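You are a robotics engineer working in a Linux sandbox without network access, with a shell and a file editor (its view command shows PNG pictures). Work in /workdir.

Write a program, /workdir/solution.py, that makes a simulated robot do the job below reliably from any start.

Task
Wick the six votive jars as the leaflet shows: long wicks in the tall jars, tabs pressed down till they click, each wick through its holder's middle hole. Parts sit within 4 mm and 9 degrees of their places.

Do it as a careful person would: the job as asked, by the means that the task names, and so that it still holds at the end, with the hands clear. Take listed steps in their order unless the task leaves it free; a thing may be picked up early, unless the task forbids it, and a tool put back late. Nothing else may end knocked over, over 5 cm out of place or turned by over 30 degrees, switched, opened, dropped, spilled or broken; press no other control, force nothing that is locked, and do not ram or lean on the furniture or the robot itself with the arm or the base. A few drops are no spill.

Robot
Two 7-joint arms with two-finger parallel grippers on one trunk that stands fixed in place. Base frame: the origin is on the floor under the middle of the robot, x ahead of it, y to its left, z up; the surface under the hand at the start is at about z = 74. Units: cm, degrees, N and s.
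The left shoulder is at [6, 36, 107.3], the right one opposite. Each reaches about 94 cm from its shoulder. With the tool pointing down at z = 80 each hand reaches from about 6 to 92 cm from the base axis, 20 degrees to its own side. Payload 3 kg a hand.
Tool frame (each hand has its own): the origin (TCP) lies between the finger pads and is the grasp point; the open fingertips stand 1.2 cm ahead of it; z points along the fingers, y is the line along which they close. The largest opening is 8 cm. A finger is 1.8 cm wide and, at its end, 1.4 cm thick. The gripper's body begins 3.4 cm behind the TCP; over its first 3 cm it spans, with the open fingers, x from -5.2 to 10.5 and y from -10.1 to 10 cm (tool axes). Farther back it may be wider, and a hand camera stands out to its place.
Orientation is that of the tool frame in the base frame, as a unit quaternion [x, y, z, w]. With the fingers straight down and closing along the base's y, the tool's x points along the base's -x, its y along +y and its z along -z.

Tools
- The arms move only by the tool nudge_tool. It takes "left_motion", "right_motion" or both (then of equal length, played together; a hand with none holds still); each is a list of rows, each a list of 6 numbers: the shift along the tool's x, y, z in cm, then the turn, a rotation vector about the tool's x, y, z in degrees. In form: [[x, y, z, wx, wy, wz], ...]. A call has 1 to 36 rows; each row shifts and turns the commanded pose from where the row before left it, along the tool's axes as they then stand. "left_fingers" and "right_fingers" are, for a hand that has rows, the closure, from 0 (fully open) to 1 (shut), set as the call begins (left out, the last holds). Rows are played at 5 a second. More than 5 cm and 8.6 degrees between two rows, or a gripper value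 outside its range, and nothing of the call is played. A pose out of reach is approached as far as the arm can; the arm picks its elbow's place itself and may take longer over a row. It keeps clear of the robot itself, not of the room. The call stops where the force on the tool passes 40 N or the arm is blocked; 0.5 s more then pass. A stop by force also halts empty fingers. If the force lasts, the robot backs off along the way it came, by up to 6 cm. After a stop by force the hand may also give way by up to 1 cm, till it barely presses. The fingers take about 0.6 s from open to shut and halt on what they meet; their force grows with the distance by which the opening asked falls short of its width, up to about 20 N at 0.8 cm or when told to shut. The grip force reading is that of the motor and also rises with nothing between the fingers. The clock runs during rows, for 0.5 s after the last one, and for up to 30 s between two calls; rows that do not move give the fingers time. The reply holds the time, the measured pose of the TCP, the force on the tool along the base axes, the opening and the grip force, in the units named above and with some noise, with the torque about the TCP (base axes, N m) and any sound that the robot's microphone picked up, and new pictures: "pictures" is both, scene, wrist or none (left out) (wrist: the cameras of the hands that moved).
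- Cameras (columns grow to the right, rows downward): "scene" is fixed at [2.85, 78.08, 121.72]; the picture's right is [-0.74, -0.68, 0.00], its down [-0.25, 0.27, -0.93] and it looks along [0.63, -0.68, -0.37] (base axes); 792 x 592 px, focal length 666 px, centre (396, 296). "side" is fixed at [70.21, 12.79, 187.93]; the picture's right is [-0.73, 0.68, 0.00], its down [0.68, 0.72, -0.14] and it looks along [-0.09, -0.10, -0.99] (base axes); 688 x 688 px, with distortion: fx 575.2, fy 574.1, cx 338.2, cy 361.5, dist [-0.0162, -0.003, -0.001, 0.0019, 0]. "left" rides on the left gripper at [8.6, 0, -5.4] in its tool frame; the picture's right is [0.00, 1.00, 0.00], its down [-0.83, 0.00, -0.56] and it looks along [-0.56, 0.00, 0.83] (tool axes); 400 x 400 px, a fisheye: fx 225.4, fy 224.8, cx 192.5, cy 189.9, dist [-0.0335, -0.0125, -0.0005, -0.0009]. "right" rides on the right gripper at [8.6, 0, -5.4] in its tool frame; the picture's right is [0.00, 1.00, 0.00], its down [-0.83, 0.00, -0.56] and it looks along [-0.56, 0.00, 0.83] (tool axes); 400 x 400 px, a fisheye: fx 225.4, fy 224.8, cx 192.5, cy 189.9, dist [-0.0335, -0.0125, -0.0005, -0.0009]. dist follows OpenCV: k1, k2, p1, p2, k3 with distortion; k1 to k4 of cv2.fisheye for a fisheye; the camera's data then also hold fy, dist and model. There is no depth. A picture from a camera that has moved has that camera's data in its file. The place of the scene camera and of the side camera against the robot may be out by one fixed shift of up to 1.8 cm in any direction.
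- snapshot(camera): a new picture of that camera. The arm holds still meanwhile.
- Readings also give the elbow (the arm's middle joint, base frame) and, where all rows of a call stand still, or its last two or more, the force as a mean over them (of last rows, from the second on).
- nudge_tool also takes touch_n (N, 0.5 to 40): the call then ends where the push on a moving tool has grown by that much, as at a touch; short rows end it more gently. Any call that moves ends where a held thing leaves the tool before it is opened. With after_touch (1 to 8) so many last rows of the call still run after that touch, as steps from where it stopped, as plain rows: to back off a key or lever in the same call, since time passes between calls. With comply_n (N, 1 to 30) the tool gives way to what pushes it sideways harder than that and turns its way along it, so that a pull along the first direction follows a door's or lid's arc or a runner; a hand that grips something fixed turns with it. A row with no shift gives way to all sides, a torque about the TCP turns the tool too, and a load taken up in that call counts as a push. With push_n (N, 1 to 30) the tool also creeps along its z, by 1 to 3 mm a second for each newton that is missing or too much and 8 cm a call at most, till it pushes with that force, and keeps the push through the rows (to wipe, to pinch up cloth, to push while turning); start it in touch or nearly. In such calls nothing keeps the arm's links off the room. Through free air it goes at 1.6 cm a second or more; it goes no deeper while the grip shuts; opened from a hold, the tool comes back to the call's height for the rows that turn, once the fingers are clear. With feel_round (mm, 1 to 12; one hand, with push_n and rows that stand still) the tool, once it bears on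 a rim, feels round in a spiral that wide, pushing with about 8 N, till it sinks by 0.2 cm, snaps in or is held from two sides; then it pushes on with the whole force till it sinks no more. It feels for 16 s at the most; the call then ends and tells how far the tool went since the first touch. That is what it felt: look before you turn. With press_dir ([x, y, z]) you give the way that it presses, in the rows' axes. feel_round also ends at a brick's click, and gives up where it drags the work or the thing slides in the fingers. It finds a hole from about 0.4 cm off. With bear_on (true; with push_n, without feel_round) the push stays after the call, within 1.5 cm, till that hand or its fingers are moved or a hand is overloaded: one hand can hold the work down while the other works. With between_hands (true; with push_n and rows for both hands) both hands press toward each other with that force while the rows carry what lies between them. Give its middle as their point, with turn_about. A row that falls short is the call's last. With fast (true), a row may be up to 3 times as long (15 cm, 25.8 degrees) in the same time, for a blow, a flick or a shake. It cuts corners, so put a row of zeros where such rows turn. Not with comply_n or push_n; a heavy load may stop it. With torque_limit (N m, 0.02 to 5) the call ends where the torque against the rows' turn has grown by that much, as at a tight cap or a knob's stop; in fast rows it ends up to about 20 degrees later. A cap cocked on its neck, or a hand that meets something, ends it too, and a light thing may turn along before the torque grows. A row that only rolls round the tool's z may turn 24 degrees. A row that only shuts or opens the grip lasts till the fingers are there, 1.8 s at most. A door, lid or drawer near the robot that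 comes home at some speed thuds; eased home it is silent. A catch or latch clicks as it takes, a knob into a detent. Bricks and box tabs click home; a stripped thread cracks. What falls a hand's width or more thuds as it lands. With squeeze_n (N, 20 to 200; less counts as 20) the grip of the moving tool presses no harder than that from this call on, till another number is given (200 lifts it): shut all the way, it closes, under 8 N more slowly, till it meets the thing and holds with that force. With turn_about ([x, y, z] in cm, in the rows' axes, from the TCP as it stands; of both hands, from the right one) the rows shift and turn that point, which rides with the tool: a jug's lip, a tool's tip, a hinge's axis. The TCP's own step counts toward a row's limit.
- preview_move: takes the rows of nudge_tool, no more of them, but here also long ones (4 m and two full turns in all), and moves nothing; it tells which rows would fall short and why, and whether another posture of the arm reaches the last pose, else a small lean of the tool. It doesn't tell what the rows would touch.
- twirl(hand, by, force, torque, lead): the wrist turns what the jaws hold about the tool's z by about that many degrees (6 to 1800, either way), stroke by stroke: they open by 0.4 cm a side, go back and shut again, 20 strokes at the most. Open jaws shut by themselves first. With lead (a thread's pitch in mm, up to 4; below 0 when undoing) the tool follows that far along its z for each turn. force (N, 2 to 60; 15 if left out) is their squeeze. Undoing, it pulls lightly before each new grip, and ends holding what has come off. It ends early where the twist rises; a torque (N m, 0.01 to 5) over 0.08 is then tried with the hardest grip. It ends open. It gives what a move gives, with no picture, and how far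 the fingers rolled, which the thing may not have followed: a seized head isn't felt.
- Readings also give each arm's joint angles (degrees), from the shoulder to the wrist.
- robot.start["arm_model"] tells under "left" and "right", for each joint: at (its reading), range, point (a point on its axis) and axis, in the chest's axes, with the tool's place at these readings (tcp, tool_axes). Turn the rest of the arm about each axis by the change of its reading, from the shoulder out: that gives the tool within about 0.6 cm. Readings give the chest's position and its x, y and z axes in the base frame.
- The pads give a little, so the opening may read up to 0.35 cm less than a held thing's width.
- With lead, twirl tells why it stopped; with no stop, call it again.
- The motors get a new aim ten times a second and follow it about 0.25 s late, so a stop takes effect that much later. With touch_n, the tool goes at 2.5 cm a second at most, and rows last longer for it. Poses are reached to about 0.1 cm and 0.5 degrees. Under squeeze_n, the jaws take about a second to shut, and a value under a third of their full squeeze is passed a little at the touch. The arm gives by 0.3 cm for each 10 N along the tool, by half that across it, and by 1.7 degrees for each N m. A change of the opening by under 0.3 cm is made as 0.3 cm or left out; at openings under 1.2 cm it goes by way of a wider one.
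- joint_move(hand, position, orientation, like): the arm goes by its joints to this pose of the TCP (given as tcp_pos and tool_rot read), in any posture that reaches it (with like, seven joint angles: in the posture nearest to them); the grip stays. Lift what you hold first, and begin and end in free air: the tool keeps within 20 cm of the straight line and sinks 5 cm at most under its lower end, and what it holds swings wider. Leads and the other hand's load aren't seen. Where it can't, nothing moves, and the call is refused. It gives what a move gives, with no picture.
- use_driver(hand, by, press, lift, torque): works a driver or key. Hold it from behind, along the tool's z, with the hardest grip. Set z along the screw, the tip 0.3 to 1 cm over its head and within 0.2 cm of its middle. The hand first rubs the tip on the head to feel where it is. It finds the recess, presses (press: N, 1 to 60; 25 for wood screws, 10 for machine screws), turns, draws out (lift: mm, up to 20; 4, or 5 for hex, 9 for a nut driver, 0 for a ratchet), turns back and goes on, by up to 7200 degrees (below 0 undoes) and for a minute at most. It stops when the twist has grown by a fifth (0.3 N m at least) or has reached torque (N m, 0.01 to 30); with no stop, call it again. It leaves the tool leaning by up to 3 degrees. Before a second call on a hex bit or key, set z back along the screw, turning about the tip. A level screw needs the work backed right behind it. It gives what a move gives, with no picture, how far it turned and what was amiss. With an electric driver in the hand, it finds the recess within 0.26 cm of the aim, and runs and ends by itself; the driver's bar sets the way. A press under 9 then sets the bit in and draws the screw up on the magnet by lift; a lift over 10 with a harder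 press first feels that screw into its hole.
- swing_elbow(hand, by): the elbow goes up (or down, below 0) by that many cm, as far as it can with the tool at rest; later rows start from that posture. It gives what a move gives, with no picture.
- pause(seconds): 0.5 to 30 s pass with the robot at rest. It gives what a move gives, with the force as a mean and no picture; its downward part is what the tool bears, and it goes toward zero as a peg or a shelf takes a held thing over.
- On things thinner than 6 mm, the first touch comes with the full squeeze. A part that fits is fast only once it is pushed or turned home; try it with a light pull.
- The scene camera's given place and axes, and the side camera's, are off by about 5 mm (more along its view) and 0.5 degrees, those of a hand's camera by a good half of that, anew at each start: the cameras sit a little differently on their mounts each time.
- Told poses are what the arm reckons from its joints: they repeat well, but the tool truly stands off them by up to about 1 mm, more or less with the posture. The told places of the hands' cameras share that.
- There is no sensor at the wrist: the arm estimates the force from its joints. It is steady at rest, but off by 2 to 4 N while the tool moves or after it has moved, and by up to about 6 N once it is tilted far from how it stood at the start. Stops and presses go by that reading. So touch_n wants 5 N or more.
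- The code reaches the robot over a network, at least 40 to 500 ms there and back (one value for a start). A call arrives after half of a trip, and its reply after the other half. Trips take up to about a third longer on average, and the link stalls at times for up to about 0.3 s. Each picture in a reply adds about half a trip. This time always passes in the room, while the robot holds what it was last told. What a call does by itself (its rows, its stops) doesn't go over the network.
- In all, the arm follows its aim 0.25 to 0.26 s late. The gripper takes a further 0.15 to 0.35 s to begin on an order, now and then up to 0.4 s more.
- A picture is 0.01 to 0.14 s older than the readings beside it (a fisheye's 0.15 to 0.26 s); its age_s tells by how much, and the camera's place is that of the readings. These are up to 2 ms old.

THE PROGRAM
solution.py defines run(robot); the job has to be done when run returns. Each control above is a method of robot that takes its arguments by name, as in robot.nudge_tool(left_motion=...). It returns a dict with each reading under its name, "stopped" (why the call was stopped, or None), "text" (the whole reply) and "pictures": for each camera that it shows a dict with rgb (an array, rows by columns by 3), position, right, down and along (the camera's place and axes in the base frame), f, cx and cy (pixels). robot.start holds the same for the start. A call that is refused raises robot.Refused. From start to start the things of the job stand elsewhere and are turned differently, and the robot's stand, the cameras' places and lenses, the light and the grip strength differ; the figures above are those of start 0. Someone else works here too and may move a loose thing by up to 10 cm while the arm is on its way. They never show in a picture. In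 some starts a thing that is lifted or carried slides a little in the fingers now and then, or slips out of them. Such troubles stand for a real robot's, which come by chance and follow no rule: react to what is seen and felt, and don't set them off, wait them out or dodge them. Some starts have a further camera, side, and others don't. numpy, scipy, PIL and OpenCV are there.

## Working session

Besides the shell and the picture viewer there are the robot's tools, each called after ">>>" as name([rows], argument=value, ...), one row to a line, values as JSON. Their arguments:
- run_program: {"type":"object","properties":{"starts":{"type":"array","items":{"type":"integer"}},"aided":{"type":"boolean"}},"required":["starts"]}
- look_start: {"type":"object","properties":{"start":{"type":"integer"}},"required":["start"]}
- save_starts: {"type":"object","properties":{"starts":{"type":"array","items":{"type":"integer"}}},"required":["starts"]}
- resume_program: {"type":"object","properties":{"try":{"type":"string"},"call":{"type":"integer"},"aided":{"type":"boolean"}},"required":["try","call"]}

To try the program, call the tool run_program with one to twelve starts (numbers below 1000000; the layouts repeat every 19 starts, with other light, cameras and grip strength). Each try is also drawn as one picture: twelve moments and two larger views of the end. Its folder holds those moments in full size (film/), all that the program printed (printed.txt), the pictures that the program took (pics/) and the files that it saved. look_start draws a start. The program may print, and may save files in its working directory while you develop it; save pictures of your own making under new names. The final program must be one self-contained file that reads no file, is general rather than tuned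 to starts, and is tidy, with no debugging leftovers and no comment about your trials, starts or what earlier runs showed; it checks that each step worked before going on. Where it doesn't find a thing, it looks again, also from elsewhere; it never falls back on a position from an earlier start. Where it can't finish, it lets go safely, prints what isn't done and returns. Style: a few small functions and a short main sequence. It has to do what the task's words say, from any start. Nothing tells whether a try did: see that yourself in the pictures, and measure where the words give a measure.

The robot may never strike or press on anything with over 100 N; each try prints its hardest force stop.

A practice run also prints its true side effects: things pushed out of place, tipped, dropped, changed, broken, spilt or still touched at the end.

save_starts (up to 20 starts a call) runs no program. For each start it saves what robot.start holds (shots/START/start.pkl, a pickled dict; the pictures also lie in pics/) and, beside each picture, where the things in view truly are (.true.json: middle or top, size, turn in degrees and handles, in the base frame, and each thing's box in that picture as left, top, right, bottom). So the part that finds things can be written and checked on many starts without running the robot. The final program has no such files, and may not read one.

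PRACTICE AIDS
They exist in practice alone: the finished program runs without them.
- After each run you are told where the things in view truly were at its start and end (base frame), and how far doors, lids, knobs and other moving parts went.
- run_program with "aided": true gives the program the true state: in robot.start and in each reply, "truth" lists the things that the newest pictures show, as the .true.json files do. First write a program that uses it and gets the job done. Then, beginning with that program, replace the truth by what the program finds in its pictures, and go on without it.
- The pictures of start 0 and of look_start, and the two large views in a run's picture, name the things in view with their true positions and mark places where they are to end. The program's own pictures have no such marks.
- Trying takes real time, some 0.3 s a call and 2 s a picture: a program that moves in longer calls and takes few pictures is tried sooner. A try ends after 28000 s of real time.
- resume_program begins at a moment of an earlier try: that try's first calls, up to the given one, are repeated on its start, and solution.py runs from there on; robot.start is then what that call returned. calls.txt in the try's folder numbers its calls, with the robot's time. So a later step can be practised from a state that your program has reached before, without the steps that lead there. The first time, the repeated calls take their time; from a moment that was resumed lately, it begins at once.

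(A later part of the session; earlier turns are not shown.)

View /tmp/a.png

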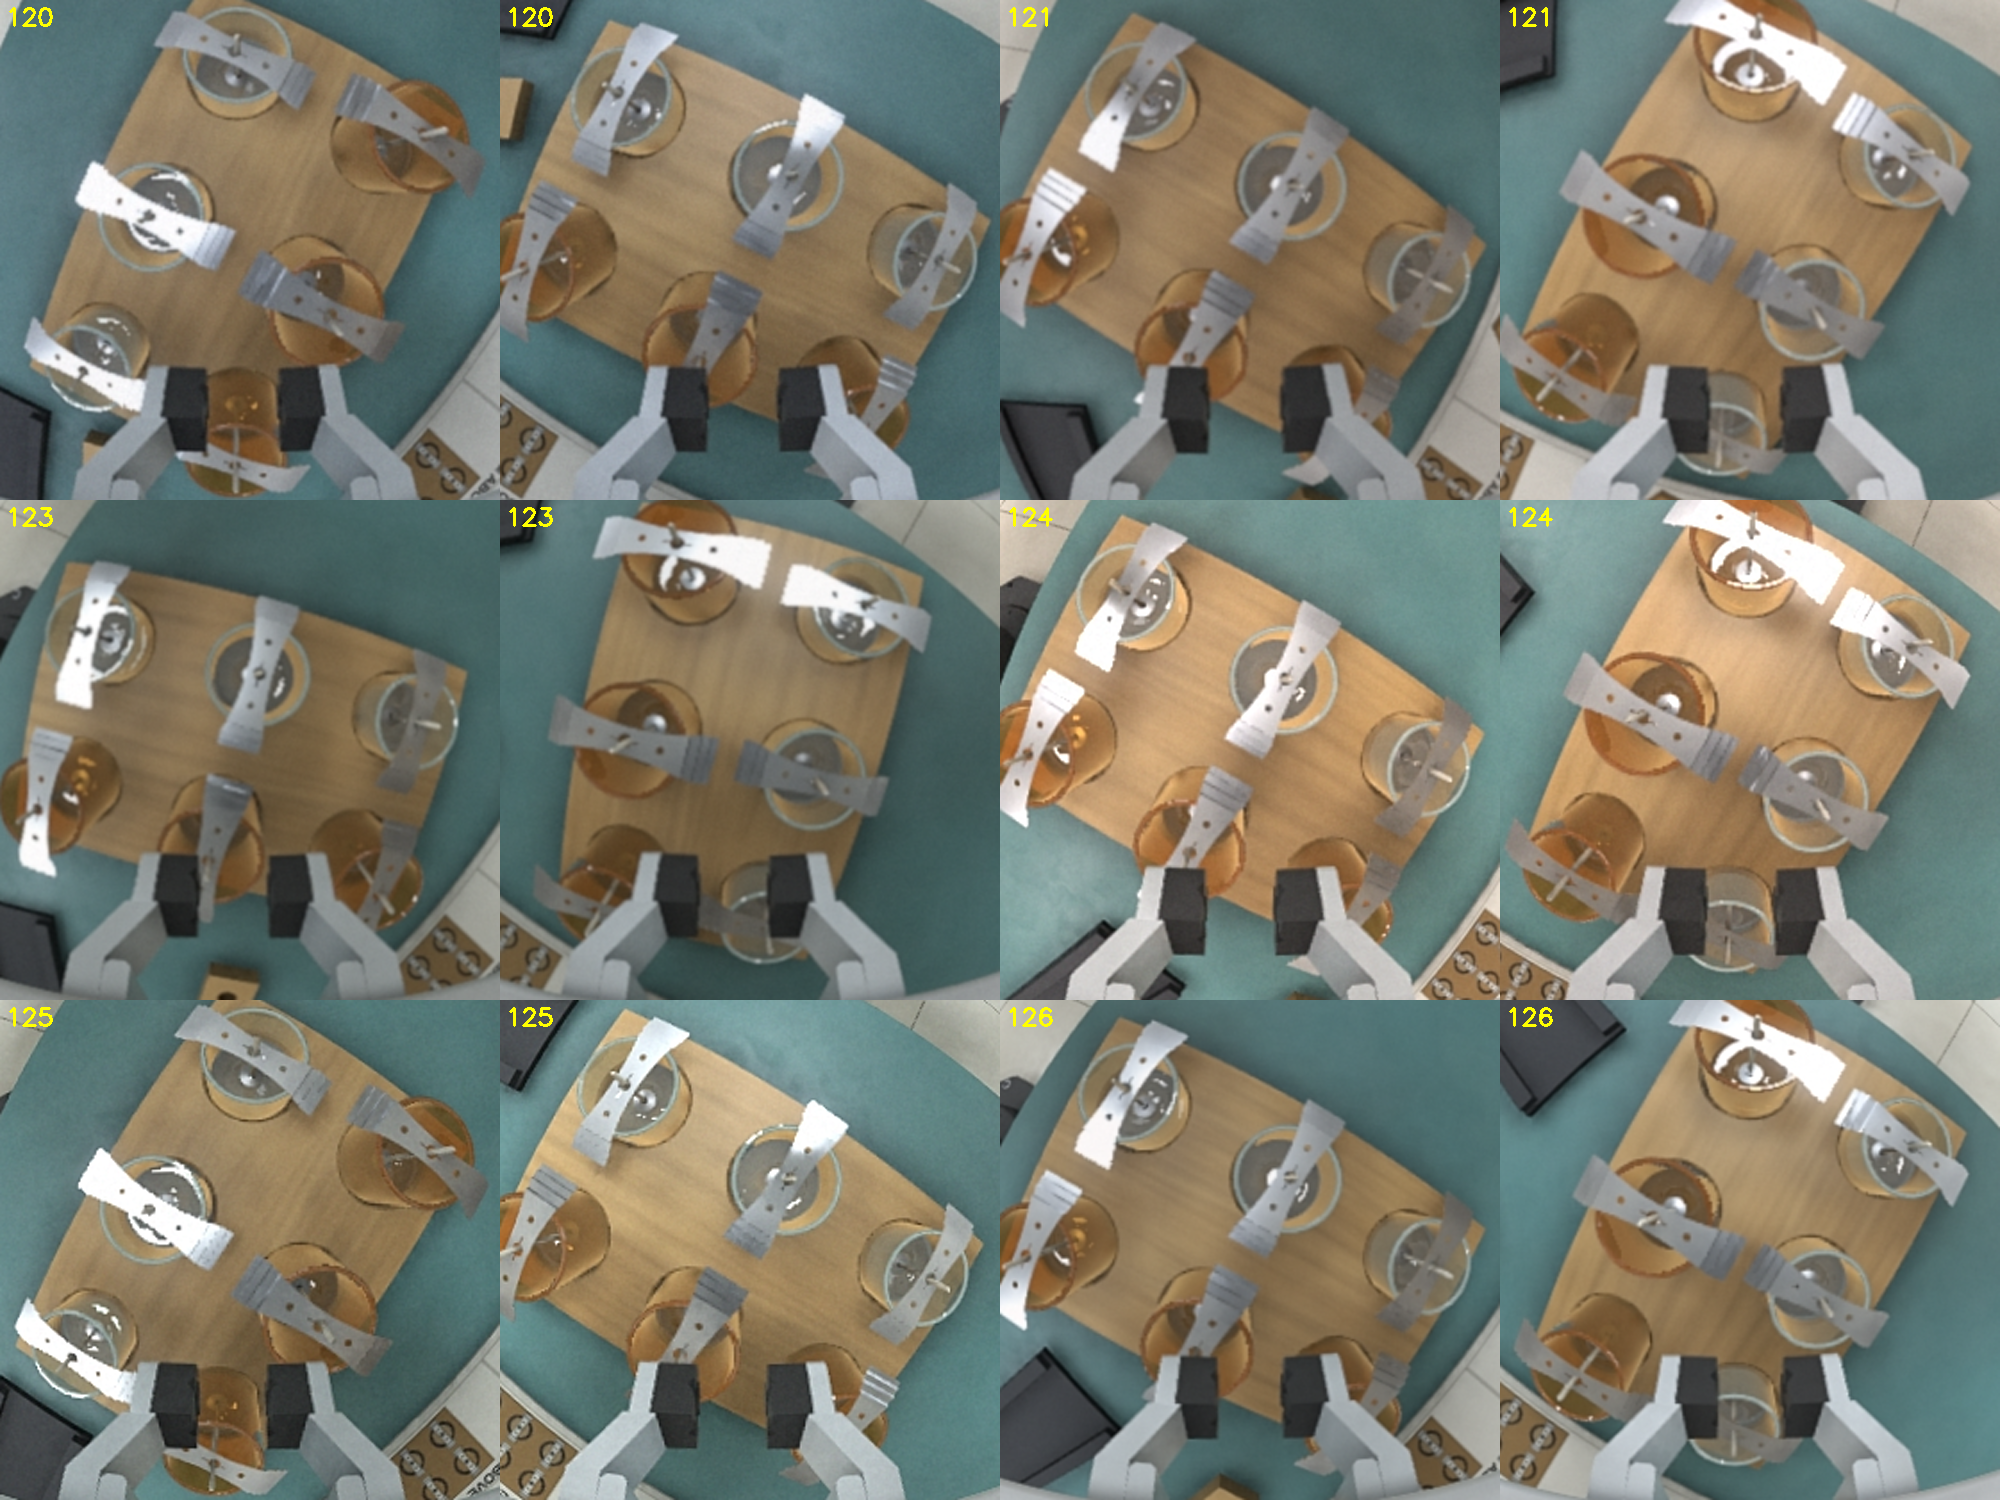

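View /tmp/b.png

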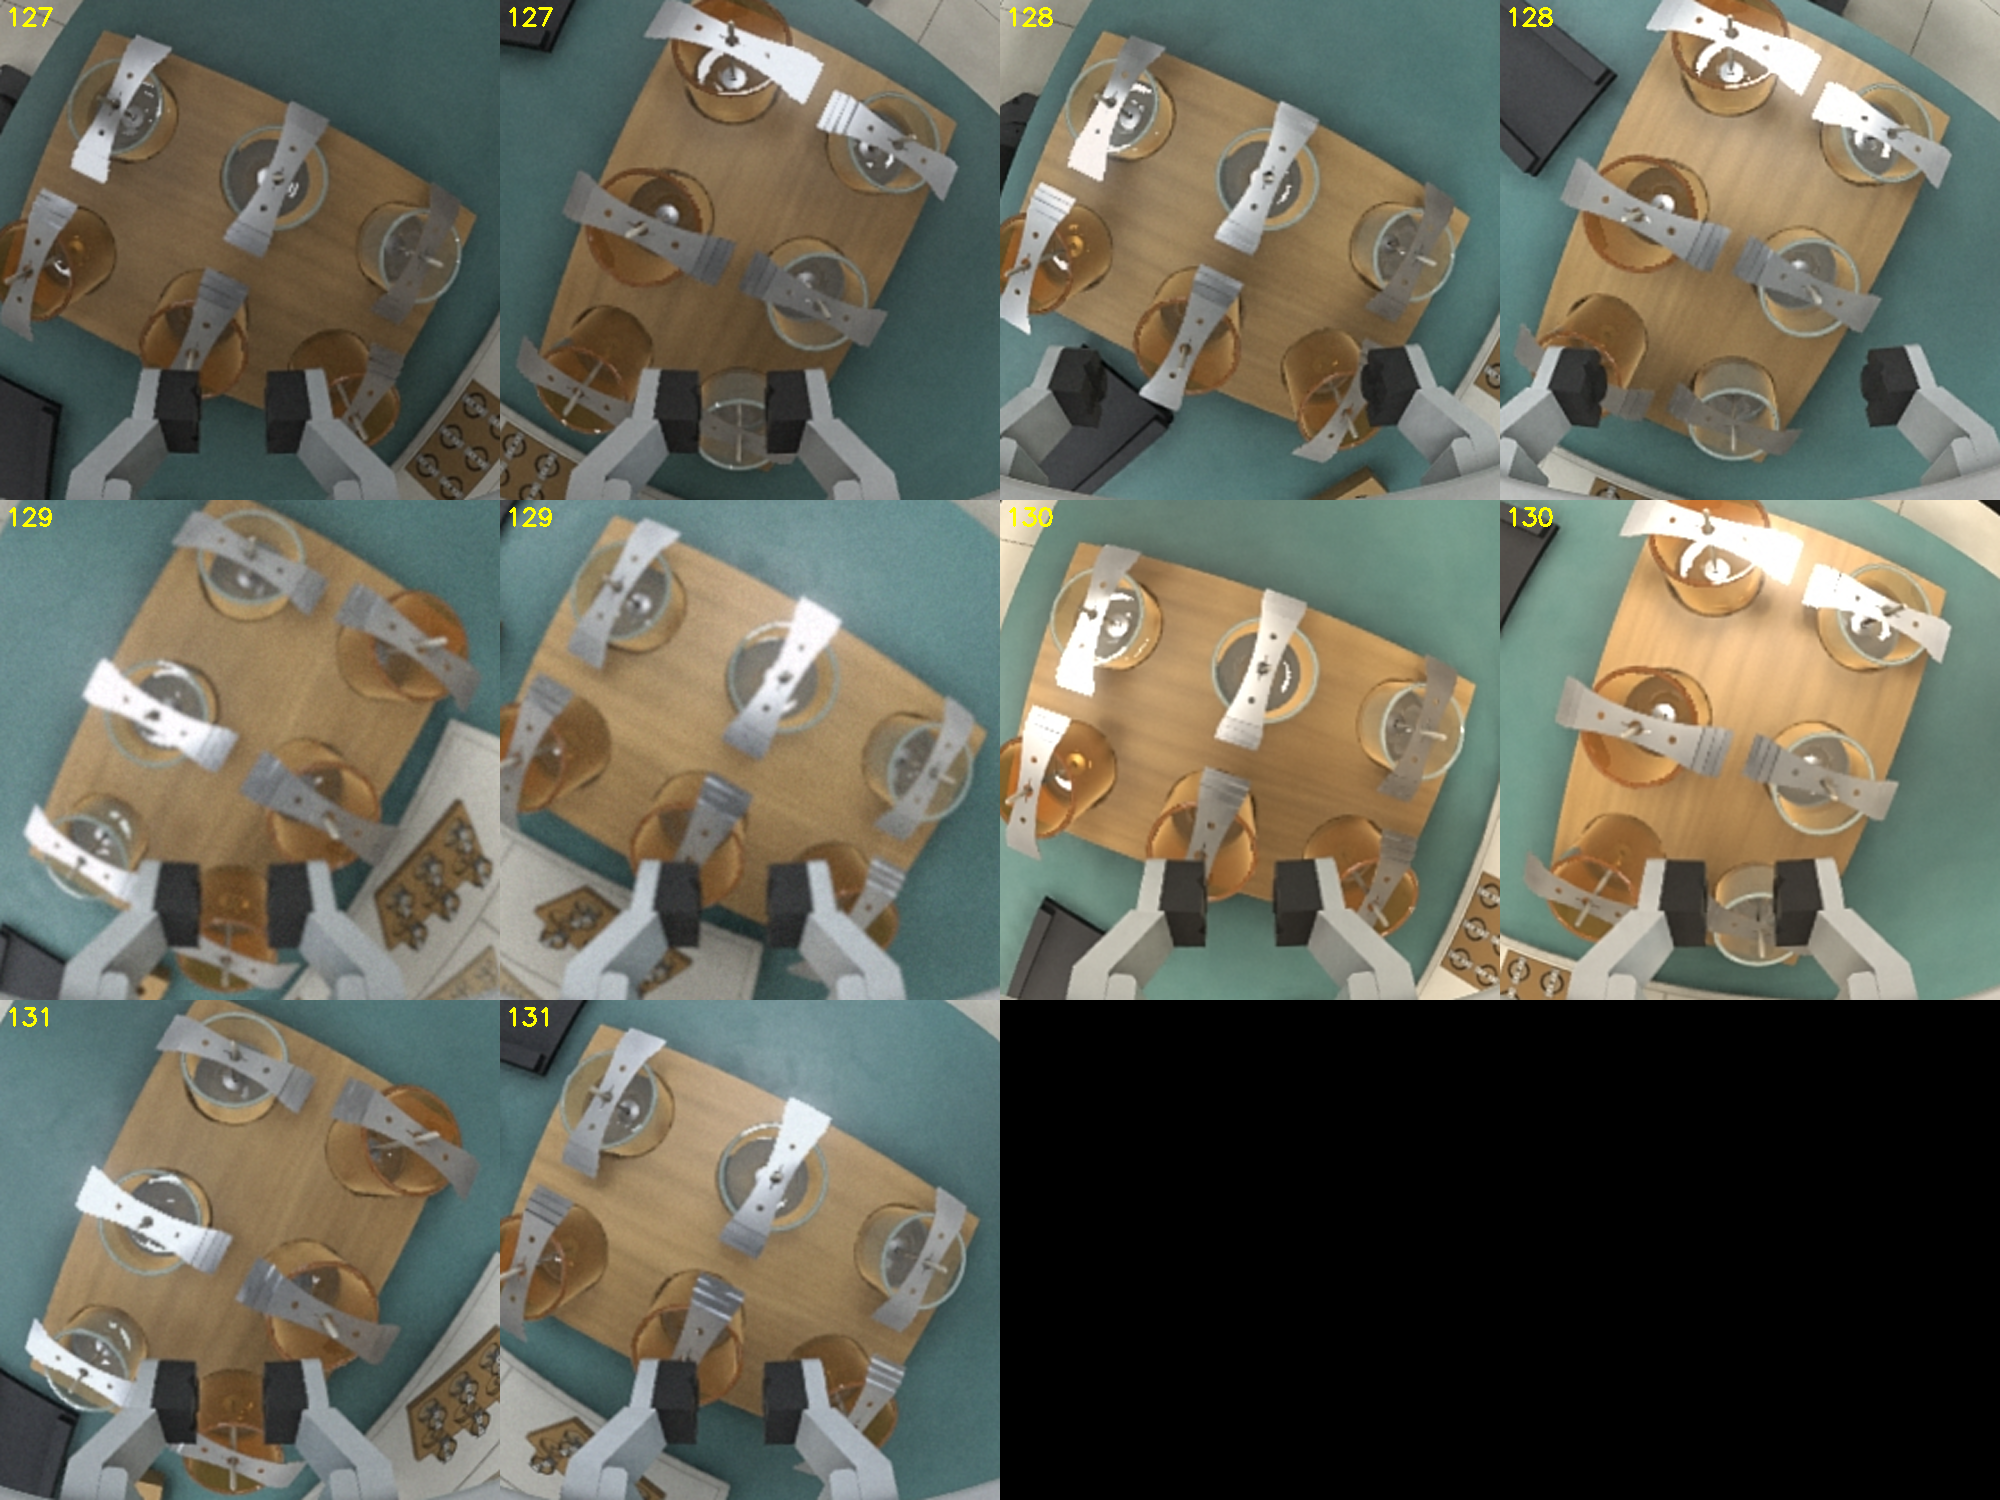

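>>> run_program(starts=[132,133,134,135,136,137,138,139,140,141,142,143])

```text
start 132: the program ran to its end; ended at 794 s after 398 calls; force stops 0; side effects: none; picture: runs/030_start132/film.png
truly, at the start (base frame, cm): pouring board middle [62.8, 26.5, 75.1], turned -177.0 degrees; tall votive jar middle [80.4, 59.2, 77.9], turned 132.0 degrees; small wick holder middle [60.7, 8.5, 76.5], turned 3.0 degrees; tall votive jar middle [67.3, 81.2, 77.9], turned -167.0 degrees; small wick holder middle [60.9, 4.2, 76.5], turned 3.0 degrees; tall votive jar middle [87.4, 68.5, 77.9], turned -2.0 degrees; small wick holder middle [61.1, 0.0, 76.5], turned 3.0 degrees; short votive jar middle [70.0, 50.7, 76.7], turned -6.0 degrees; small wick holder middle [61.3, -4.3, 76.5], turned 3.0 degrees; short votive jar middle [51.5, 67.1, 76.7], turned -20.0 degrees; small wick holder middle [61.5, -8.6, 76.5], turned 3.0 degrees; short votive jar middle [52.3, 51.2, 76.7], turned -72.0 degrees; small wick holder middle [61.8, -12.9, 76.5], turned 3.0 degrees; long wick middle [75.6, 9.8, 79.7], turned 80.0 degrees; long wick middle [74.9, 5.9, 79.7], turned 80.0 degrees; long wick middle [74.3, 1.9, 79.7], turned 80.0 degrees
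truly, at the end (base frame, cm): pouring board middle [62.8, 26.5, 75.1], turned -177.0 degrees; tall votive jar middle [53.0, 21.1, 78.9], turned 102.0 degrees; small wick holder middle [62.4, 31.4, 80.1], turned -88.0 degrees; tall votive jar middle [63.0, 21.5, 78.9], turned 149.0 degrees; small wick holder middle [72.8, 22.0, 82.5], turned -88.0 degrees; tall votive jar middle [72.9, 22.0, 78.9], turned -46.0 degrees; small wick holder middle [53.0, 21.0, 82.5], turned 92.0 degrees; short votive jar middle [62.5, 31.5, 77.7], turned -49.0 degrees; small wick holder middle [63.0, 21.5, 82.5], turned -88.0 degrees; short votive jar middle [72.5, 32.0, 77.7], turned -5.0 degrees; small wick holder middle [72.3, 32.0, 80.1], turned -88.0 degrees; short votive jar middle [52.4, 31.0, 77.7], turned -132.0 degrees; small wick holder middle [52.4, 31.0, 80.1], turned -88.0 degrees; long wick middle [53.0, 21.1, 80.5], turned 82.0 degrees; long wick middle [63.0, 21.5, 80.5], turned 82.0 degrees; long wick middle [72.9, 22.0, 80.5], turned 95.0 degrees
Trying again: a short jar isn't where it was.
All six jars are wicked.

start 133: the program ran to its end; ended at 825 s after 389 calls; force stops 0; side effects: none; picture: runs/030_start133/film.png
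truly, at the start (base frame, cm): pouring board middle [61.1, 7.4, 75.1], turned 8.0 degrees; tall votive jar middle [78.5, 30.0, 77.9], turned 34.0 degrees; small wick holder middle [55.7, -15.7, 76.5], turned 22.0 degrees; tall votive jar middle [81.9, 49.4, 77.9], turned 106.0 degrees; small wick holder middle [57.3, -19.7, 76.5], turned 22.0 degrees; tall votive jar middle [61.6, 27.4, 77.9], turned -28.0 degrees; small wick holder middle [58.9, -23.7, 76.5], turned 22.0 degrees; short votive jar middle [68.2, 51.4, 76.7], turned 51.0 degrees; small wick holder middle [60.6, -27.6, 76.5], turned 22.0 degrees; short votive jar middle [71.2, 39.5, 76.7], turned 2.0 degrees; small wick holder middle [62.2, -31.6, 76.5], turned 22.0 degrees; short votive jar middle [51.4, 27.8, 76.7], turned -93.0 degrees; small wick holder middle [63.8, -35.6, 76.5], turned 22.0 degrees; long wick middle [78.1, -13.1, 79.7], turned 81.0 degrees; long wick middle [77.4, -17.1, 79.7], turned 81.0 degrees; long wick middle [76.8, -21.0, 79.7], turned 81.0 degrees
truly, at the end (base frame, cm): pouring board middle [61.1, 7.4, 75.1], turned 8.0 degrees; tall votive jar middle [61.7, 2.4, 78.9], turned 4.0 degrees; small wick holder middle [71.6, 4.0, 82.5], turned 98.0 degrees; tall votive jar middle [71.7, 3.9, 78.9], turned 61.0 degrees; small wick holder middle [61.8, 2.5, 82.5], turned 98.0 degrees; tall votive jar middle [51.9, 1.0, 78.9], turned -43.0 degrees; small wick holder middle [51.9, 1.0, 82.5], turned 99.0 degrees; short votive jar middle [70.2, 13.9, 77.7], turned 5.0 degrees; small wick holder middle [60.2, 12.4, 80.1], turned 98.0 degrees; short votive jar middle [60.3, 12.4, 77.7], turned -28.0 degrees; small wick holder middle [50.3, 10.9, 80.1], turned 97.0 degrees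; short votive jar middle [50.4, 10.9, 77.7], turned -109.0 degrees; small wick holder middle [70.2, 13.9, 80.1], turned 99.0 degrees; long wick middle [51.9, 1.0, 80.5], turned 95.0 degrees; long wick middle [61.7, 2.4, 80.5], turned 96.0 degrees; long wick middle [71.7, 3.9, 80.5], turned 95.0 degrees
All six jars are wicked.

start 134: the program ran to its end; ended at 729 s after 372 calls; force stops 0; side effects: none; picture: runs/030_start134/film.png
truly, at the start (base frame, cm): pouring board middle [48.3, 23.7, 75.1], turned 6.0 degrees; tall votive jar middle [52.4, 55.3, 77.9], turned 172.0 degrees; small wick holder middle [34.7, 4.9, 76.5], turned 24.0 degrees; tall votive jar middle [57.2, 66.8, 77.9], turned -52.0 degrees; small wick holder middle [36.4, 0.9, 76.5], turned 24.0 degrees; tall votive jar middle [36.1, 57.7, 77.9], turned 144.0 degrees; small wick holder middle [38.1, -3.0, 76.5], turned 24.0 degrees; short votive jar middle [60.8, 49.0, 76.7], turned 83.0 degrees; small wick holder middle [39.9, -6.9, 76.5], turned 24.0 degrees; short votive jar middle [34.4, 43.9, 76.7], turned 174.0 degrees; small wick holder middle [41.6, -10.9, 76.5], turned 24.0 degrees; short votive jar middle [40.6, 75.1, 76.7], turned -126.0 degrees; small wick holder middle [43.3, -14.8, 76.5], turned 24.0 degrees; long wick middle [59.2, -1.1, 79.7], turned 123.0 degrees; long wick middle [61.3, -4.4, 79.7], turned 123.0 degrees; long wick middle [63.5, -7.8, 79.7], turned 123.0 degrees
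truly, at the end (base frame, cm): pouring board middle [48.3, 23.7, 75.1], turned 6.0 degrees; tall votive jar middle [38.8, 17.7, 78.9], turned 127.0 degrees; small wick holder middle [58.7, 19.9, 82.5], turned 95.0 degrees; tall votive jar middle [48.8, 18.8, 78.9], turned -96.0 degrees; small wick holder middle [48.7, 18.9, 82.5], turned 96.0 degrees; tall votive jar middle [58.7, 19.9, 78.9], turned 100.0 degrees; small wick holder middle [38.7, 17.8, 82.5], turned 96.0 degrees; short votive jar middle [37.7, 27.6, 77.7], turned 23.0 degrees; small wick holder middle [57.5, 29.8, 80.1], turned -85.0 degrees; short votive jar middle [47.6, 28.6, 77.7], turned -141.0 degrees; small wick holder middle [47.7, 28.7, 80.1], turned 95.0 degrees; short votive jar middle [57.6, 29.7, 77.7], turned -126.0 degrees; small wick holder middle [37.6, 27.6, 80.1], turned 96.0 degrees; long wick middle [38.8, 17.7, 80.5], turned 123.0 degrees; long wick middle [48.8, 18.8, 80.5], turned 123.0 degrees; long wick middle [58.7, 19.9, 80.5], turned 137.0 degrees
All six jars are wicked.

start 135: the program ran to its end; ended at 836 s after 378 calls; force stops 0; side effects: none; picture: runs/030_start135/film.png
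truly, at the start (base frame, cm): pouring board middle [51.0, 23.5, 75.1], turned -83.0 degrees; tall votive jar middle [51.7, 50.5, 77.9], turned 111.0 degrees; small wick holder middle [40.5, 2.8, 76.5], turned 8.0 degrees; tall votive jar middle [67.3, 64.5, 77.9], turned 137.0 degrees; small wick holder middle [41.1, -1.4, 76.5], turned 8.0 degrees; tall votive jar middle [42.0, 69.1, 77.9], turned 11.0 degrees; small wick holder middle [41.8, -5.7, 76.5], turned 8.0 degrees; short votive jar middle [66.6, 53.6, 76.7], turned -3.0 degrees; small wick holder middle [42.4, -9.9, 76.5], turned 8.0 degrees; short votive jar middle [54.4, 67.2, 76.7], turned -31.0 degrees; small wick holder middle [43.0, -14.2, 76.5], turned 8.0 degrees; short votive jar middle [40.4, 47.2, 76.7], turned 168.0 degrees; small wick holder middle [43.6, -18.4, 76.5], turned 8.0 degrees; long wick middle [61.7, -1.6, 79.7], turned 72.0 degrees; long wick middle [60.4, -5.4, 79.7], turned 72.0 degrees; long wick middle [59.2, -9.2, 79.7], turned 72.0 degrees
truly, at the end (base frame, cm): pouring board middle [51.0, 23.5, 75.1], turned -83.0 degrees; tall votive jar middle [57.1, 14.1, 78.9], turned 82.0 degrees; small wick holder middle [54.6, 34.0, 82.5], turned 6.0 degrees; tall votive jar middle [55.9, 24.1, 78.9], turned 94.0 degrees; small wick holder middle [55.9, 24.0, 82.5], turned 7.0 degrees; tall votive jar middle [54.7, 34.0, 78.9], turned -40.0 degrees; small wick holder middle [57.3, 14.2, 82.5], turned 7.0 degrees; short votive jar middle [46.0, 22.8, 77.7], turned -33.0 degrees; small wick holder middle [44.8, 32.7, 80.1], turned 6.0 degrees; short votive jar middle [44.9, 32.6, 77.7], turned -60.0 degrees; small wick holder middle [45.9, 23.0, 80.1], turned 6.0 degrees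; short votive jar middle [47.2, 12.9, 77.7], turned 138.0 degrees; small wick holder middle [47.2, 12.8, 80.1], turned 7.0 degrees; long wick middle [54.7, 34.0, 80.5], turned 108.0 degrees; long wick middle [55.9, 24.1, 80.5], turned 95.0 degrees; long wick middle [57.1, 14.1, 80.5], turned 82.0 degrees
Trying again: a tall jar isn't where it was.
All six jars are wicked.

start 136: the program ran to its end; ended at 840 s after 406 calls; force stops 0; side effects: none; picture: runs/030_start136/film.png
truly, at the start (base frame, cm): pouring board middle [63.3, 19.9, 75.1], turned 81.0 degrees; tall votive jar middle [70.3, 54.5, 77.9], turned 154.0 degrees; small wick holder middle [57.6, -0.9, 76.5], turned 11.0 degrees; tall votive jar middle [80.2, 49.6, 77.9], turned 173.0 degrees; small wick holder middle [58.4, -5.1, 76.5], turned 11.0 degrees; tall votive jar middle [87.0, 59.9, 77.9], turned -74.0 degrees; small wick holder middle [59.2, -9.3, 76.5], turned 11.0 degrees; short votive jar middle [57.9, 45.1, 76.7], turned 74.0 degrees; small wick holder middle [60.0, -13.6, 76.5], turned 11.0 degrees; short votive jar middle [54.8, 69.9, 76.7], turned 169.0 degrees; small wick holder middle [60.8, -17.8, 76.5], turned 11.0 degrees; short votive jar middle [68.4, 42.2, 76.7], turned 165.0 degrees; small wick holder middle [61.5, -22.0, 76.5], turned 11.0 degrees; long wick middle [80.6, -3.3, 79.7], turned 100.0 degrees; long wick middle [81.3, -7.3, 79.7], turned 100.0 degrees; long wick middle [81.9, -11.2, 79.7], turned 100.0 degrees
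truly, at the end (base frame, cm): pouring board middle [63.3, 19.9, 75.1], turned 81.0 degrees; tall votive jar middle [68.2, 19.0, 78.9], turned 124.0 degrees; small wick holder middle [56.6, 10.8, 80.1], turned -8.0 degrees; tall votive jar middle [66.6, 9.1, 78.9], turned 142.0 degrees; small wick holder middle [69.9, 28.9, 82.5], turned -9.0 degrees; tall votive jar middle [69.9, 28.9, 78.9], turned -90.0 degrees; small wick holder middle [68.1, 19.0, 82.5], turned -8.0 degrees; short votive jar middle [58.3, 20.6, 77.7], turned 59.0 degrees; small wick holder middle [66.6, 9.1, 82.5], turned -9.0 degrees; short votive jar middle [59.9, 30.5, 77.7], turned 147.0 degrees; small wick holder middle [59.9, 30.4, 80.1], turned -9.0 degrees; short votive jar middle [56.7, 10.8, 77.7], turned 164.0 degrees; small wick holder middle [58.4, 20.6, 80.1], turned -9.0 degrees; long wick middle [69.9, 28.9, 80.5], turned 113.0 degrees; long wick middle [68.2, 19.0, 80.5], turned 115.0 degrees; long wick middle [66.6, 9.1, 80.5], turned 112.0 degrees
Trying again: a part slipped out of the fingers.
Trying again: a part slipped out of the fingers.
All six jars are wicked.

start 137: the program ran to its end; ended at 860 s after 374 calls; force stops 0; side effects: none; picture: runs/030_start137/film.png
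truly, at the start (base frame, cm): pouring board middle [64.1, 10.8, 75.1], turned -109.0 degrees; tall votive jar middle [70.0, 39.3, 77.9], turned 157.0 degrees; small wick holder middle [60.9, -13.1, 76.5], turned 18.0 degrees; tall votive jar middle [54.9, 52.9, 77.9], turned 115.0 degrees; small wick holder middle [62.2, -17.1, 76.5], turned 18.0 degrees; tall votive jar middle [72.2, 51.9, 77.9], turned 8.0 degrees; small wick holder middle [63.5, -21.2, 76.5], turned 18.0 degrees; short votive jar middle [81.8, 44.0, 76.7], turned 97.0 degrees; small wick holder middle [64.8, -25.3, 76.5], turned 18.0 degrees; short votive jar middle [83.5, 30.8, 76.7], turned 90.0 degrees; small wick holder middle [66.1, -29.4, 76.5], turned 18.0 degrees; short votive jar middle [57.2, 41.5, 76.7], turned -93.0 degrees; small wick holder middle [67.4, -33.5, 76.5], turned 18.0 degrees; long wick middle [78.9, -11.8, 79.7], turned 89.0 degrees; long wick middle [78.8, -15.8, 79.7], turned 89.0 degrees; long wick middle [78.8, -19.8, 79.7], turned 89.0 degrees
truly, at the end (base frame, cm): pouring board middle [64.1, 10.8, 75.1], turned -109.0 degrees; tall votive jar middle [65.5, -0.3, 78.9], turned 127.0 degrees; small wick holder middle [72.2, 18.6, 82.5], turned -19.0 degrees; tall votive jar middle [72.1, 18.5, 78.9], turned 85.0 degrees; small wick holder middle [68.7, 9.1, 82.5], turned -20.0 degrees; tall votive jar middle [68.7, 9.1, 78.9], turned -22.0 degrees; small wick holder middle [65.5, -0.3, 82.5], turned -19.0 degrees; short votive jar middle [59.5, 12.4, 77.7], turned 82.0 degrees; small wick holder middle [62.5, 21.7, 80.1], turned -19.0 degrees; short votive jar middle [62.6, 21.8, 77.7], turned 74.0 degrees; small wick holder middle [59.5, 12.4, 80.1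], turned -19.0 degrees; short votive jar middle [56.1, 2.9, 77.7], turned -124.0 degrees; small wick holder middle [56.0, 3.0, 80.1], turned -19.0 degrees; long wick middle [72.1, 18.5, 80.5], turned 116.0 degrees; long wick middle [68.7, 9.1, 80.5], turned 102.0 degrees; long wick middle [65.5, -0.3, 80.5], turned 101.0 degrees
All six jars are wicked.

start 138: the program ran to its end; ended at 735 s after 377 calls; force stops 0; side effects: none; picture: runs/030_start138/film.png
truly, at the start (base frame, cm): pouring board middle [53.9, 14.7, 75.1], turned 167.0 degrees; tall votive jar middle [62.6, 32.7, 77.9], turned 93.0 degrees; small wick holder middle [50.7, -10.8, 76.5], turned 4.0 degrees; tall votive jar middle [44.0, 66.2, 77.9], turned 17.0 degrees; small wick holder middle [51.0, -15.1, 76.5], turned 4.0 degrees; tall votive jar middle [45.8, 55.4, 77.9], turned -170.0 degrees; small wick holder middle [51.3, -19.4, 76.5], turned 4.0 degrees; short votive jar middle [47.2, 36.6, 76.7], turned 149.0 degrees; small wick holder middle [51.6, -23.7, 76.5], turned 4.0 degrees; short votive jar middle [64.0, 53.0, 76.7], turned 79.0 degrees; small wick holder middle [51.9, -27.9, 76.5], turned 4.0 degrees; short votive jar middle [54.8, 48.1, 76.7], turned -155.0 degrees; small wick holder middle [52.2, -32.2, 76.5], turned 4.0 degrees; long wick middle [63.0, -8.0, 79.7], turned 86.0 degrees; long wick middle [62.7, -12.0, 79.7], turned 86.0 degrees; long wick middle [62.5, -16.0, 79.7], turned 86.0 degrees
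truly, at the end (base frame, cm): pouring board middle [53.9, 14.7, 75.1], turned 167.0 degrees; tall votive jar middle [62.6, 7.6, 78.9], turned 63.0 degrees; small wick holder middle [43.0, 12.1, 82.5], turned 77.0 degrees; tall votive jar middle [43.0, 12.0, 78.9], turned -44.0 degrees; small wick holder middle [52.8, 9.9, 82.5], turned 78.0 degrees; tall votive jar middle [52.8, 9.9, 78.9], turned 128.0 degrees; small wick holder middle [62.4, 7.7, 82.5], turned 78.0 degrees; short votive jar middle [64.7, 17.3, 77.7], turned 178.0 degrees; small wick holder middle [45.0, 21.8, 80.1], turned 78.0 degrees; short votive jar middle [45.2, 21.7, 77.7], turned 93.0 degrees; small wick holder middle [54.9, 19.6, 80.1], turned 78.0 degrees; short votive jar middle [54.9, 19.5, 77.7], turned -140.0 degrees; small wick holder middle [64.6, 17.3, 80.1], turned 77.0 degrees; long wick middle [43.0, 12.0, 80.5], turned 86.0 degrees; long wick middle [52.8, 9.9, 80.5], turned 98.0 degrees; long wick middle [62.6, 7.6, 80.5], turned 100.0 degrees
All six jars are wicked.

start 139: the program ran to its end; ended at 690 s after 364 calls; force stops 0; side effects: none; picture: runs/030_start139/film.png
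truly, at the start (base frame, cm): pouring board middle [51.3, 13.6, 75.1], turned -98.0 degrees; tall votive jar middle [51.3, 36.7, 77.9], turned 35.0 degrees; small wick holder middle [36.2, -6.6, 76.5], turned -1.0 degrees; tall votive jar middle [62.4, 55.0, 77.9], turned -156.0 degrees; small wick holder middle [36.1, -10.9, 76.5], turned -1.0 degrees; tall votive jar middle [58.5, 67.3, 77.9], turned 169.0 degrees; small wick holder middle [36.0, -15.2, 76.5], turned -1.0 degrees; short votive jar middle [40.4, 46.8, 76.7], turned -60.0 degrees; small wick holder middle [36.0, -19.5, 76.5], turned -1.0 degrees; short votive jar middle [33.9, 26.3, 76.7], turned -107.0 degrees; small wick holder middle [35.9, -23.8, 76.5], turned -1.0 degrees; short votive jar middle [48.8, 57.5, 76.7], turned -138.0 degrees; small wick holder middle [35.9, -28.1, 76.5], turned -1.0 degrees; long wick middle [47.0, -7.0, 79.7], turned 97.0 degrees; long wick middle [47.5, -11.0, 79.7], turned 97.0 degrees; long wick middle [48.0, -15.0, 79.7], turned 97.0 degrees
truly, at the end (base frame, cm): pouring board middle [51.3, 13.6, 75.1], turned -98.0 degrees; tall votive jar middle [54.8, 2.9, 78.9], turned 5.0 degrees; small wick holder middle [57.6, 22.7, 82.5], turned -9.0 degrees; tall votive jar middle [56.2, 12.8, 78.9], turned 159.0 degrees; small wick holder middle [56.2, 12.9, 82.5], turned -9.0 degrees; tall votive jar middle [57.6, 22.7, 78.9], turned 125.0 degrees; small wick holder middle [54.8, 2.9, 82.5], turned -8.0 degrees; short votive jar middle [46.3, 14.3, 77.7], turned -104.0 degrees; small wick holder middle [47.6, 24.2, 80.1], turned -8.0 degrees; short votive jar middle [44.8, 4.4, 77.7], turned -137.0 degrees; small wick holder middle [46.2, 14.3, 80.1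], turned -8.0 degrees; short votive jar middle [47.7, 24.2, 77.7], turned 177.0 degrees; small wick holder middle [44.8, 4.3, 80.1], turned -9.0 degrees; long wick middle [57.6, 22.7, 80.5], turned 133.0 degrees; long wick middle [56.2, 12.8, 80.5], turned 116.0 degrees; long wick middle [54.8, 2.9, 80.5], turned 117.0 degrees
All six jars are wicked.

start 140: the program ran to its end; ended at 813 s after 385 calls; force stops 0; side effects: none; picture: runs/030_start140/film.png
truly, at the start (base frame, cm): pouring board middle [58.7, 11.7, 75.1], turned -12.0 degrees; tall votive jar middle [44.4, 47.9, 77.9], turned -49.0 degrees; small wick holder middle [47.9, -8.5, 76.5], turned 26.0 degrees; tall votive jar middle [84.0, 36.8, 77.9], turned -16.0 degrees; small wick holder middle [49.8, -12.4, 76.5], turned 26.0 degrees; tall votive jar middle [67.8, 47.3, 77.9], turned -8.0 degrees; small wick holder middle [51.6, -16.3, 76.5], turned 26.0 degrees; short votive jar middle [60.0, 33.6, 76.7], turned -27.0 degrees; small wick holder middle [53.5, -20.2, 76.5], turned 26.0 degrees; short votive jar middle [42.9, 60.8, 76.7], turned -8.0 degrees; small wick holder middle [55.3, -24.1, 76.5], turned 26.0 degrees; short votive jar middle [55.8, 48.1, 76.7], turned -102.0 degrees; small wick holder middle [57.2, -27.9, 76.5], turned 26.0 degrees; long wick middle [72.6, -9.4, 79.7], turned 78.0 degrees; long wick middle [71.8, -13.3, 79.7], turned 78.0 degrees; long wick middle [71.0, -17.2, 79.7], turned 78.0 degrees
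truly, at the end (base frame, cm): pouring board middle [58.7, 11.7, 75.1], turned -12.0 degrees; tall votive jar middle [57.8, 6.8, 78.9], turned -96.0 degrees; small wick holder middle [47.7, 8.8, 82.5], turned 79.0 degrees; tall votive jar middle [47.8, 8.9, 78.9], turned -32.0 degrees; small wick holder middle [67.4, 4.7, 82.5], turned 78.0 degrees; tall votive jar middle [67.5, 4.6, 78.9], turned -55.0 degrees; small wick holder middle [57.7, 6.8, 82.5], turned 78.0 degrees; short votive jar middle [69.5, 14.4, 77.7], turned 6.0 degrees; small wick holder middle [49.8, 18.7, 80.1], turned 78.0 degrees; short votive jar middle [49.9, 18.7, 77.7], turned -8.0 degrees; small wick holder middle [69.4, 14.5, 80.1], turned 78.0 degrees; short votive jar middle [59.8, 16.5, 77.7], turned -87.0 degrees; small wick holder middle [59.6, 16.5, 80.1], turned 78.0 degrees; long wick middle [47.8, 8.9, 80.5], turned 93.0 degrees; long wick middle [57.8, 6.8, 80.5], turned 93.0 degrees; long wick middle [67.5, 4.6, 80.5], turned 96.0 degrees
Trying again: a short jar isn't where it was.
All six jars are wicked.

start 141: the program ran to its end; ended at 818 s after 391 calls; force stops 0; side effects: none; picture: runs/030_start141/film.png
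truly, at the start (base frame, cm): pouring board middle [55.7, 21.5, 75.1], turned -92.0 degrees; tall votive jar middle [38.9, 18.5, 77.9], turned -20.0 degrees; small wick holder middle [47.3, 1.5, 76.5], turned -13.0 degrees; tall votive jar middle [56.9, 45.9, 77.9], turned 111.0 degrees; small wick holder middle [46.3, -2.7, 76.5], turned -13.0 degrees; tall votive jar middle [73.4, 61.7, 77.9], turned -52.0 degrees; small wick holder middle [45.3, -6.9, 76.5], turned -13.0 degrees; short votive jar middle [50.9, 57.9, 76.7], turned 65.0 degrees; small wick holder middle [44.3, -11.1, 76.5], turned -13.0 degrees; short votive jar middle [40.7, 42.5, 76.7], turned 48.0 degrees; small wick holder middle [43.3, -15.3, 76.5], turned -13.0 degrees; short votive jar middle [40.3, 58.1, 76.7], turned 174.0 degrees; small wick holder middle [42.3, -19.5, 76.5], turned -13.0 degrees; long wick middle [64.2, -6.9, 79.7], turned 76.0 degrees; long wick middle [63.3, -10.8, 79.7], turned 76.0 degrees; long wick middle [62.3, -14.7, 79.7], turned 76.0 degrees
truly, at the end (base frame, cm): pouring board middle [55.7, 21.5, 75.1], turned -92.0 degrees; tall votive jar middle [60.3, 11.2, 78.9], turned -18.0 degrees; small wick holder middle [50.3, 11.5, 80.1], turned -2.0 degrees; tall votive jar middle [60.6, 21.2, 78.9], turned 83.0 degrees; small wick holder middle [60.9, 31.3, 82.5], turned -2.0 degrees; tall votive jar middle [60.9, 31.3, 78.9], turned -66.0 degrees; small wick holder middle [60.6, 21.2, 82.5], turned -2.0 degrees; short votive jar middle [50.7, 21.5, 77.7], turned 20.0 degrees; small wick holder middle [60.3, 11.2, 82.5], turned -2.0 degrees; short votive jar middle [50.3, 11.5, 77.7], turned 3.0 degrees; small wick holder middle [50.8, 31.5, 80.1],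 turned -2.0 degrees; short votive jar middle [50.9, 31.5, 77.7], turned 142.0 degrees; small wick holder middle [50.6, 21.5, 80.1], turned -2.0 degrees; long wick middle [60.9, 31.3, 80.5], turned 108.0 degrees; long wick middle [60.6, 21.2, 80.5], turned 93.0 degrees; long wick middle [60.3, 11.2, 80.5], turned 88.0 degrees
All six jars are wicked.

start 142: the program ran to its end; ended at 717 s after 375 calls; force stops 0; side effects: none; picture: runs/030_start142/film.png
truly, at the start (base frame, cm): pouring board middle [57.8, 23.4, 75.1], turned -163.0 degrees; tall votive jar middle [42.7, 43.8, 77.9], turned 176.0 degrees; small wick holder middle [48.7, -2.0, 76.5], turned 27.0 degrees; tall votive jar middle [73.0, 46.4, 77.9], turned 102.0 degrees; small wick holder middle [50.7, -5.9, 76.5], turned 27.0 degrees; tall votive jar middle [53.4, 50.2, 77.9], turned 25.0 degrees; small wick holder middle [52.6, -9.7, 76.5], turned 27.0 degrees; short votive jar middle [45.0, 52.2, 76.7], turned -87.0 degrees; small wick holder middle [54.6, -13.5, 76.5], turned 27.0 degrees; short votive jar middle [46.6, 64.4, 76.7], turned -47.0 degrees; small wick holder middle [56.5, -17.4, 76.5], turned 27.0 degrees; short votive jar middle [67.8, 75.5, 76.7], turned -142.0 degrees; small wick holder middle [58.5, -21.2, 76.5], turned 27.0 degrees; long wick middle [68.7, 4.2, 79.7], turned 107.0 degrees; long wick middle [69.9, 0.3, 79.7], turned 107.0 degrees; long wick middle [71.0, -3.5, 79.7], turned 107.0 degrees
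truly, at the end (base frame, cm): pouring board middle [57.8, 23.4, 75.1], turned -163.0 degrees; tall votive jar middle [49.6, 15.8, 78.9], turned 130.0 degrees; small wick holder middle [68.8, 21.5, 82.5], turned -75.0 degrees; tall votive jar middle [59.1, 18.7, 78.9], turned 87.0 degrees; small wick holder middle [59.2, 18.6, 82.5], turned 106.0 degrees; tall votive jar middle [68.8, 21.6, 78.9], turned -6.0 degrees; small wick holder middle [49.6, 15.8, 82.5], turned 106.0 degrees; short votive jar middle [46.7, 25.3, 77.7], turned -132.0 degrees; small wick holder middle [65.8, 31.2, 80.1], turned -74.0 degrees; short votive jar middle [56.3, 28.1, 77.7], turned -107.0 degrees; small wick holder middle [56.3, 28.2, 80.1], turned -74.0 degrees; short votive jar middle [65.8, 31.1, 77.7], turned 158.0 degrees; small wick holder middle [46.4, 25.3, 80.1], turned 107.0 degrees; long wick middle [49.6, 15.8, 80.5], turned 107.0 degrees; long wick middle [59.1, 18.7, 80.5], turned 121.0 degrees; long wick middle [68.8, 21.6, 80.5], turned 120.0 degrees
All six jars are wicked.

start 143: the program ran to its end; ended at 785 s after 392 calls; force stops 0; side effects: none; picture: runs/030_start143/film.png
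truly, at the start (base frame, cm): pouring board middle [61.9, 16.6, 75.1], turned -3.0 degrees; tall votive jar middle [72.9, 33.0, 77.9], turned -152.0 degrees; small wick holder middle [62.2, -5.2, 76.5], turned -20.0 degrees; tall votive jar middle [75.9, 58.4, 77.9], turned -64.0 degrees; small wick holder middle [60.8, -9.3, 76.5], turned -20.0 degrees; tall votive jar middle [78.2, 70.2, 77.9], turned -129.0 degrees; small wick holder middle [59.3, -13.3, 76.5], turned -20.0 degrees; short votive jar middle [53.3, 38.9, 76.7], turned 21.0 degrees; small wick holder middle [57.8, -17.4, 76.5], turned -20.0 degrees; short votive jar middle [62.1, 54.7, 76.7], turned 42.0 degrees; small wick holder middle [56.3, -21.4, 76.5], turned -20.0 degrees; short votive jar middle [52.5, 67.6, 76.7], turned 143.0 degrees; small wick holder middle [54.9, -25.5, 76.5], turned -20.0 degrees; long wick middle [78.6, -4.1, 79.7], turned 86.0 degrees; long wick middle [78.3, -8.1, 79.7], turned 86.0 degrees; long wick middle [78.1, -12.0, 79.7], turned 86.0 degrees
truly, at the end (base frame, cm): pouring board middle [61.9, 16.6, 75.1], turned -3.0 degrees; tall votive jar middle [51.5, 12.1, 78.9], turned 177.0 degrees; small wick holder middle [71.5, 10.9, 82.5], turned -92.0 degrees; tall votive jar middle [71.5, 10.9, 78.9], turned -93.0 degrees; small wick holder middle [51.5, 12.0, 82.5], turned -93.0 degrees; tall votive jar middle [61.6, 11.5, 78.9], turned -174.0 degrees; small wick holder middle [61.6, 11.4, 82.5], turned -93.0 degrees; short votive jar middle [52.1, 22.1, 77.7], turned -23.0 degrees; small wick holder middle [72.1, 20.9, 80.1], turned -93.0 degrees; short votive jar middle [72.1, 21.0, 77.7], turned -18.0 degrees; small wick holder middle [52.0, 22.2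, 80.1], turned 87.0 degrees; short votive jar middle [62.2, 21.5, 77.7], turned 68.0 degrees; small wick holder middle [62.1, 21.4, 80.1], turned -93.0 degrees; long wick middle [61.6, 11.5, 80.5], turned 108.0 degrees; long wick middle [71.5, 10.9, 80.5], turned 95.0 degrees; long wick middle [51.5, 12.1, 80.5], turned 116.0 degrees
All six jars are wicked.
```

```bash
cd /workdir && grep -n -E "#|print\(|open\(|import |truth|sleep" solution.py | head -80
```

```text
6:from contextlib import contextmanager, suppress
7:from copy import copy
8:from dataclasses import dataclass, field, replace
9:from functools import lru_cache
10:from itertools import groupby, islice, product
12:import cv2
13:import numpy as np
14:from scipy.ndimage import maximum_filter1d
15:from scipy.optimize import least_squares
16:from scipy.spatial.transform import Rotation
44:# ---------------------------------------------------------------- geometry
117:# ---------------------------------------------------------------- pictures
227:# ---------------------------------------------------------------- shapes
370:# ---------------------------------------------------------------- finding things on the table
500:# ---------------------------------------------------------------- what is known to be where
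502:SOLIDS = {  # half length, half width, radius, half width of the hollow, bottom and top of each piece
695:# ---------------------------------------------------------------- the arms
954:# ---------------------------------------------------------------- choosing grips
958:    holds: list     # a spot to grip, the width there, the yaw of the grip and its cost; the first is for fitting
959:    skews: tuple    # how far the fingers may turn a stray part as they close
960:    bites: tuple    # how far the fingertips may reach below the spot
961:    plays: tuple    # how much wider the fingers may be while they go over it
962:    release: float  # how much they open to let go; wider, they could wedge in a jar's mouth and lift it
963:    drop: float     # how far over its place they do so, which keeps them over the jar's rim
1079:# ---------------------------------------------------------------- looking round
1081:SURVEY = [  # x, y and yaw of the hand for a first round of pictures, and for a second one if that isn't enough
1186:# ---------------------------------------------------------------- searching for a lost part
1285:# ---------------------------------------------------------------- handling
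1426:# ---------------------------------------------------------------- choosing the next move
1428:TOPPLING = 70  # a holder that is let go at this lean falls upright
1552:# ---------------------------------------------------------------- the job
1609:            print(f"Trying again: {setback}.")
1666:    print("All six jars are wicked." if scene.stations and not undone else f"Not fitted: {undone or 'any part'}")
1678:        print("Stopped:", trouble)
```

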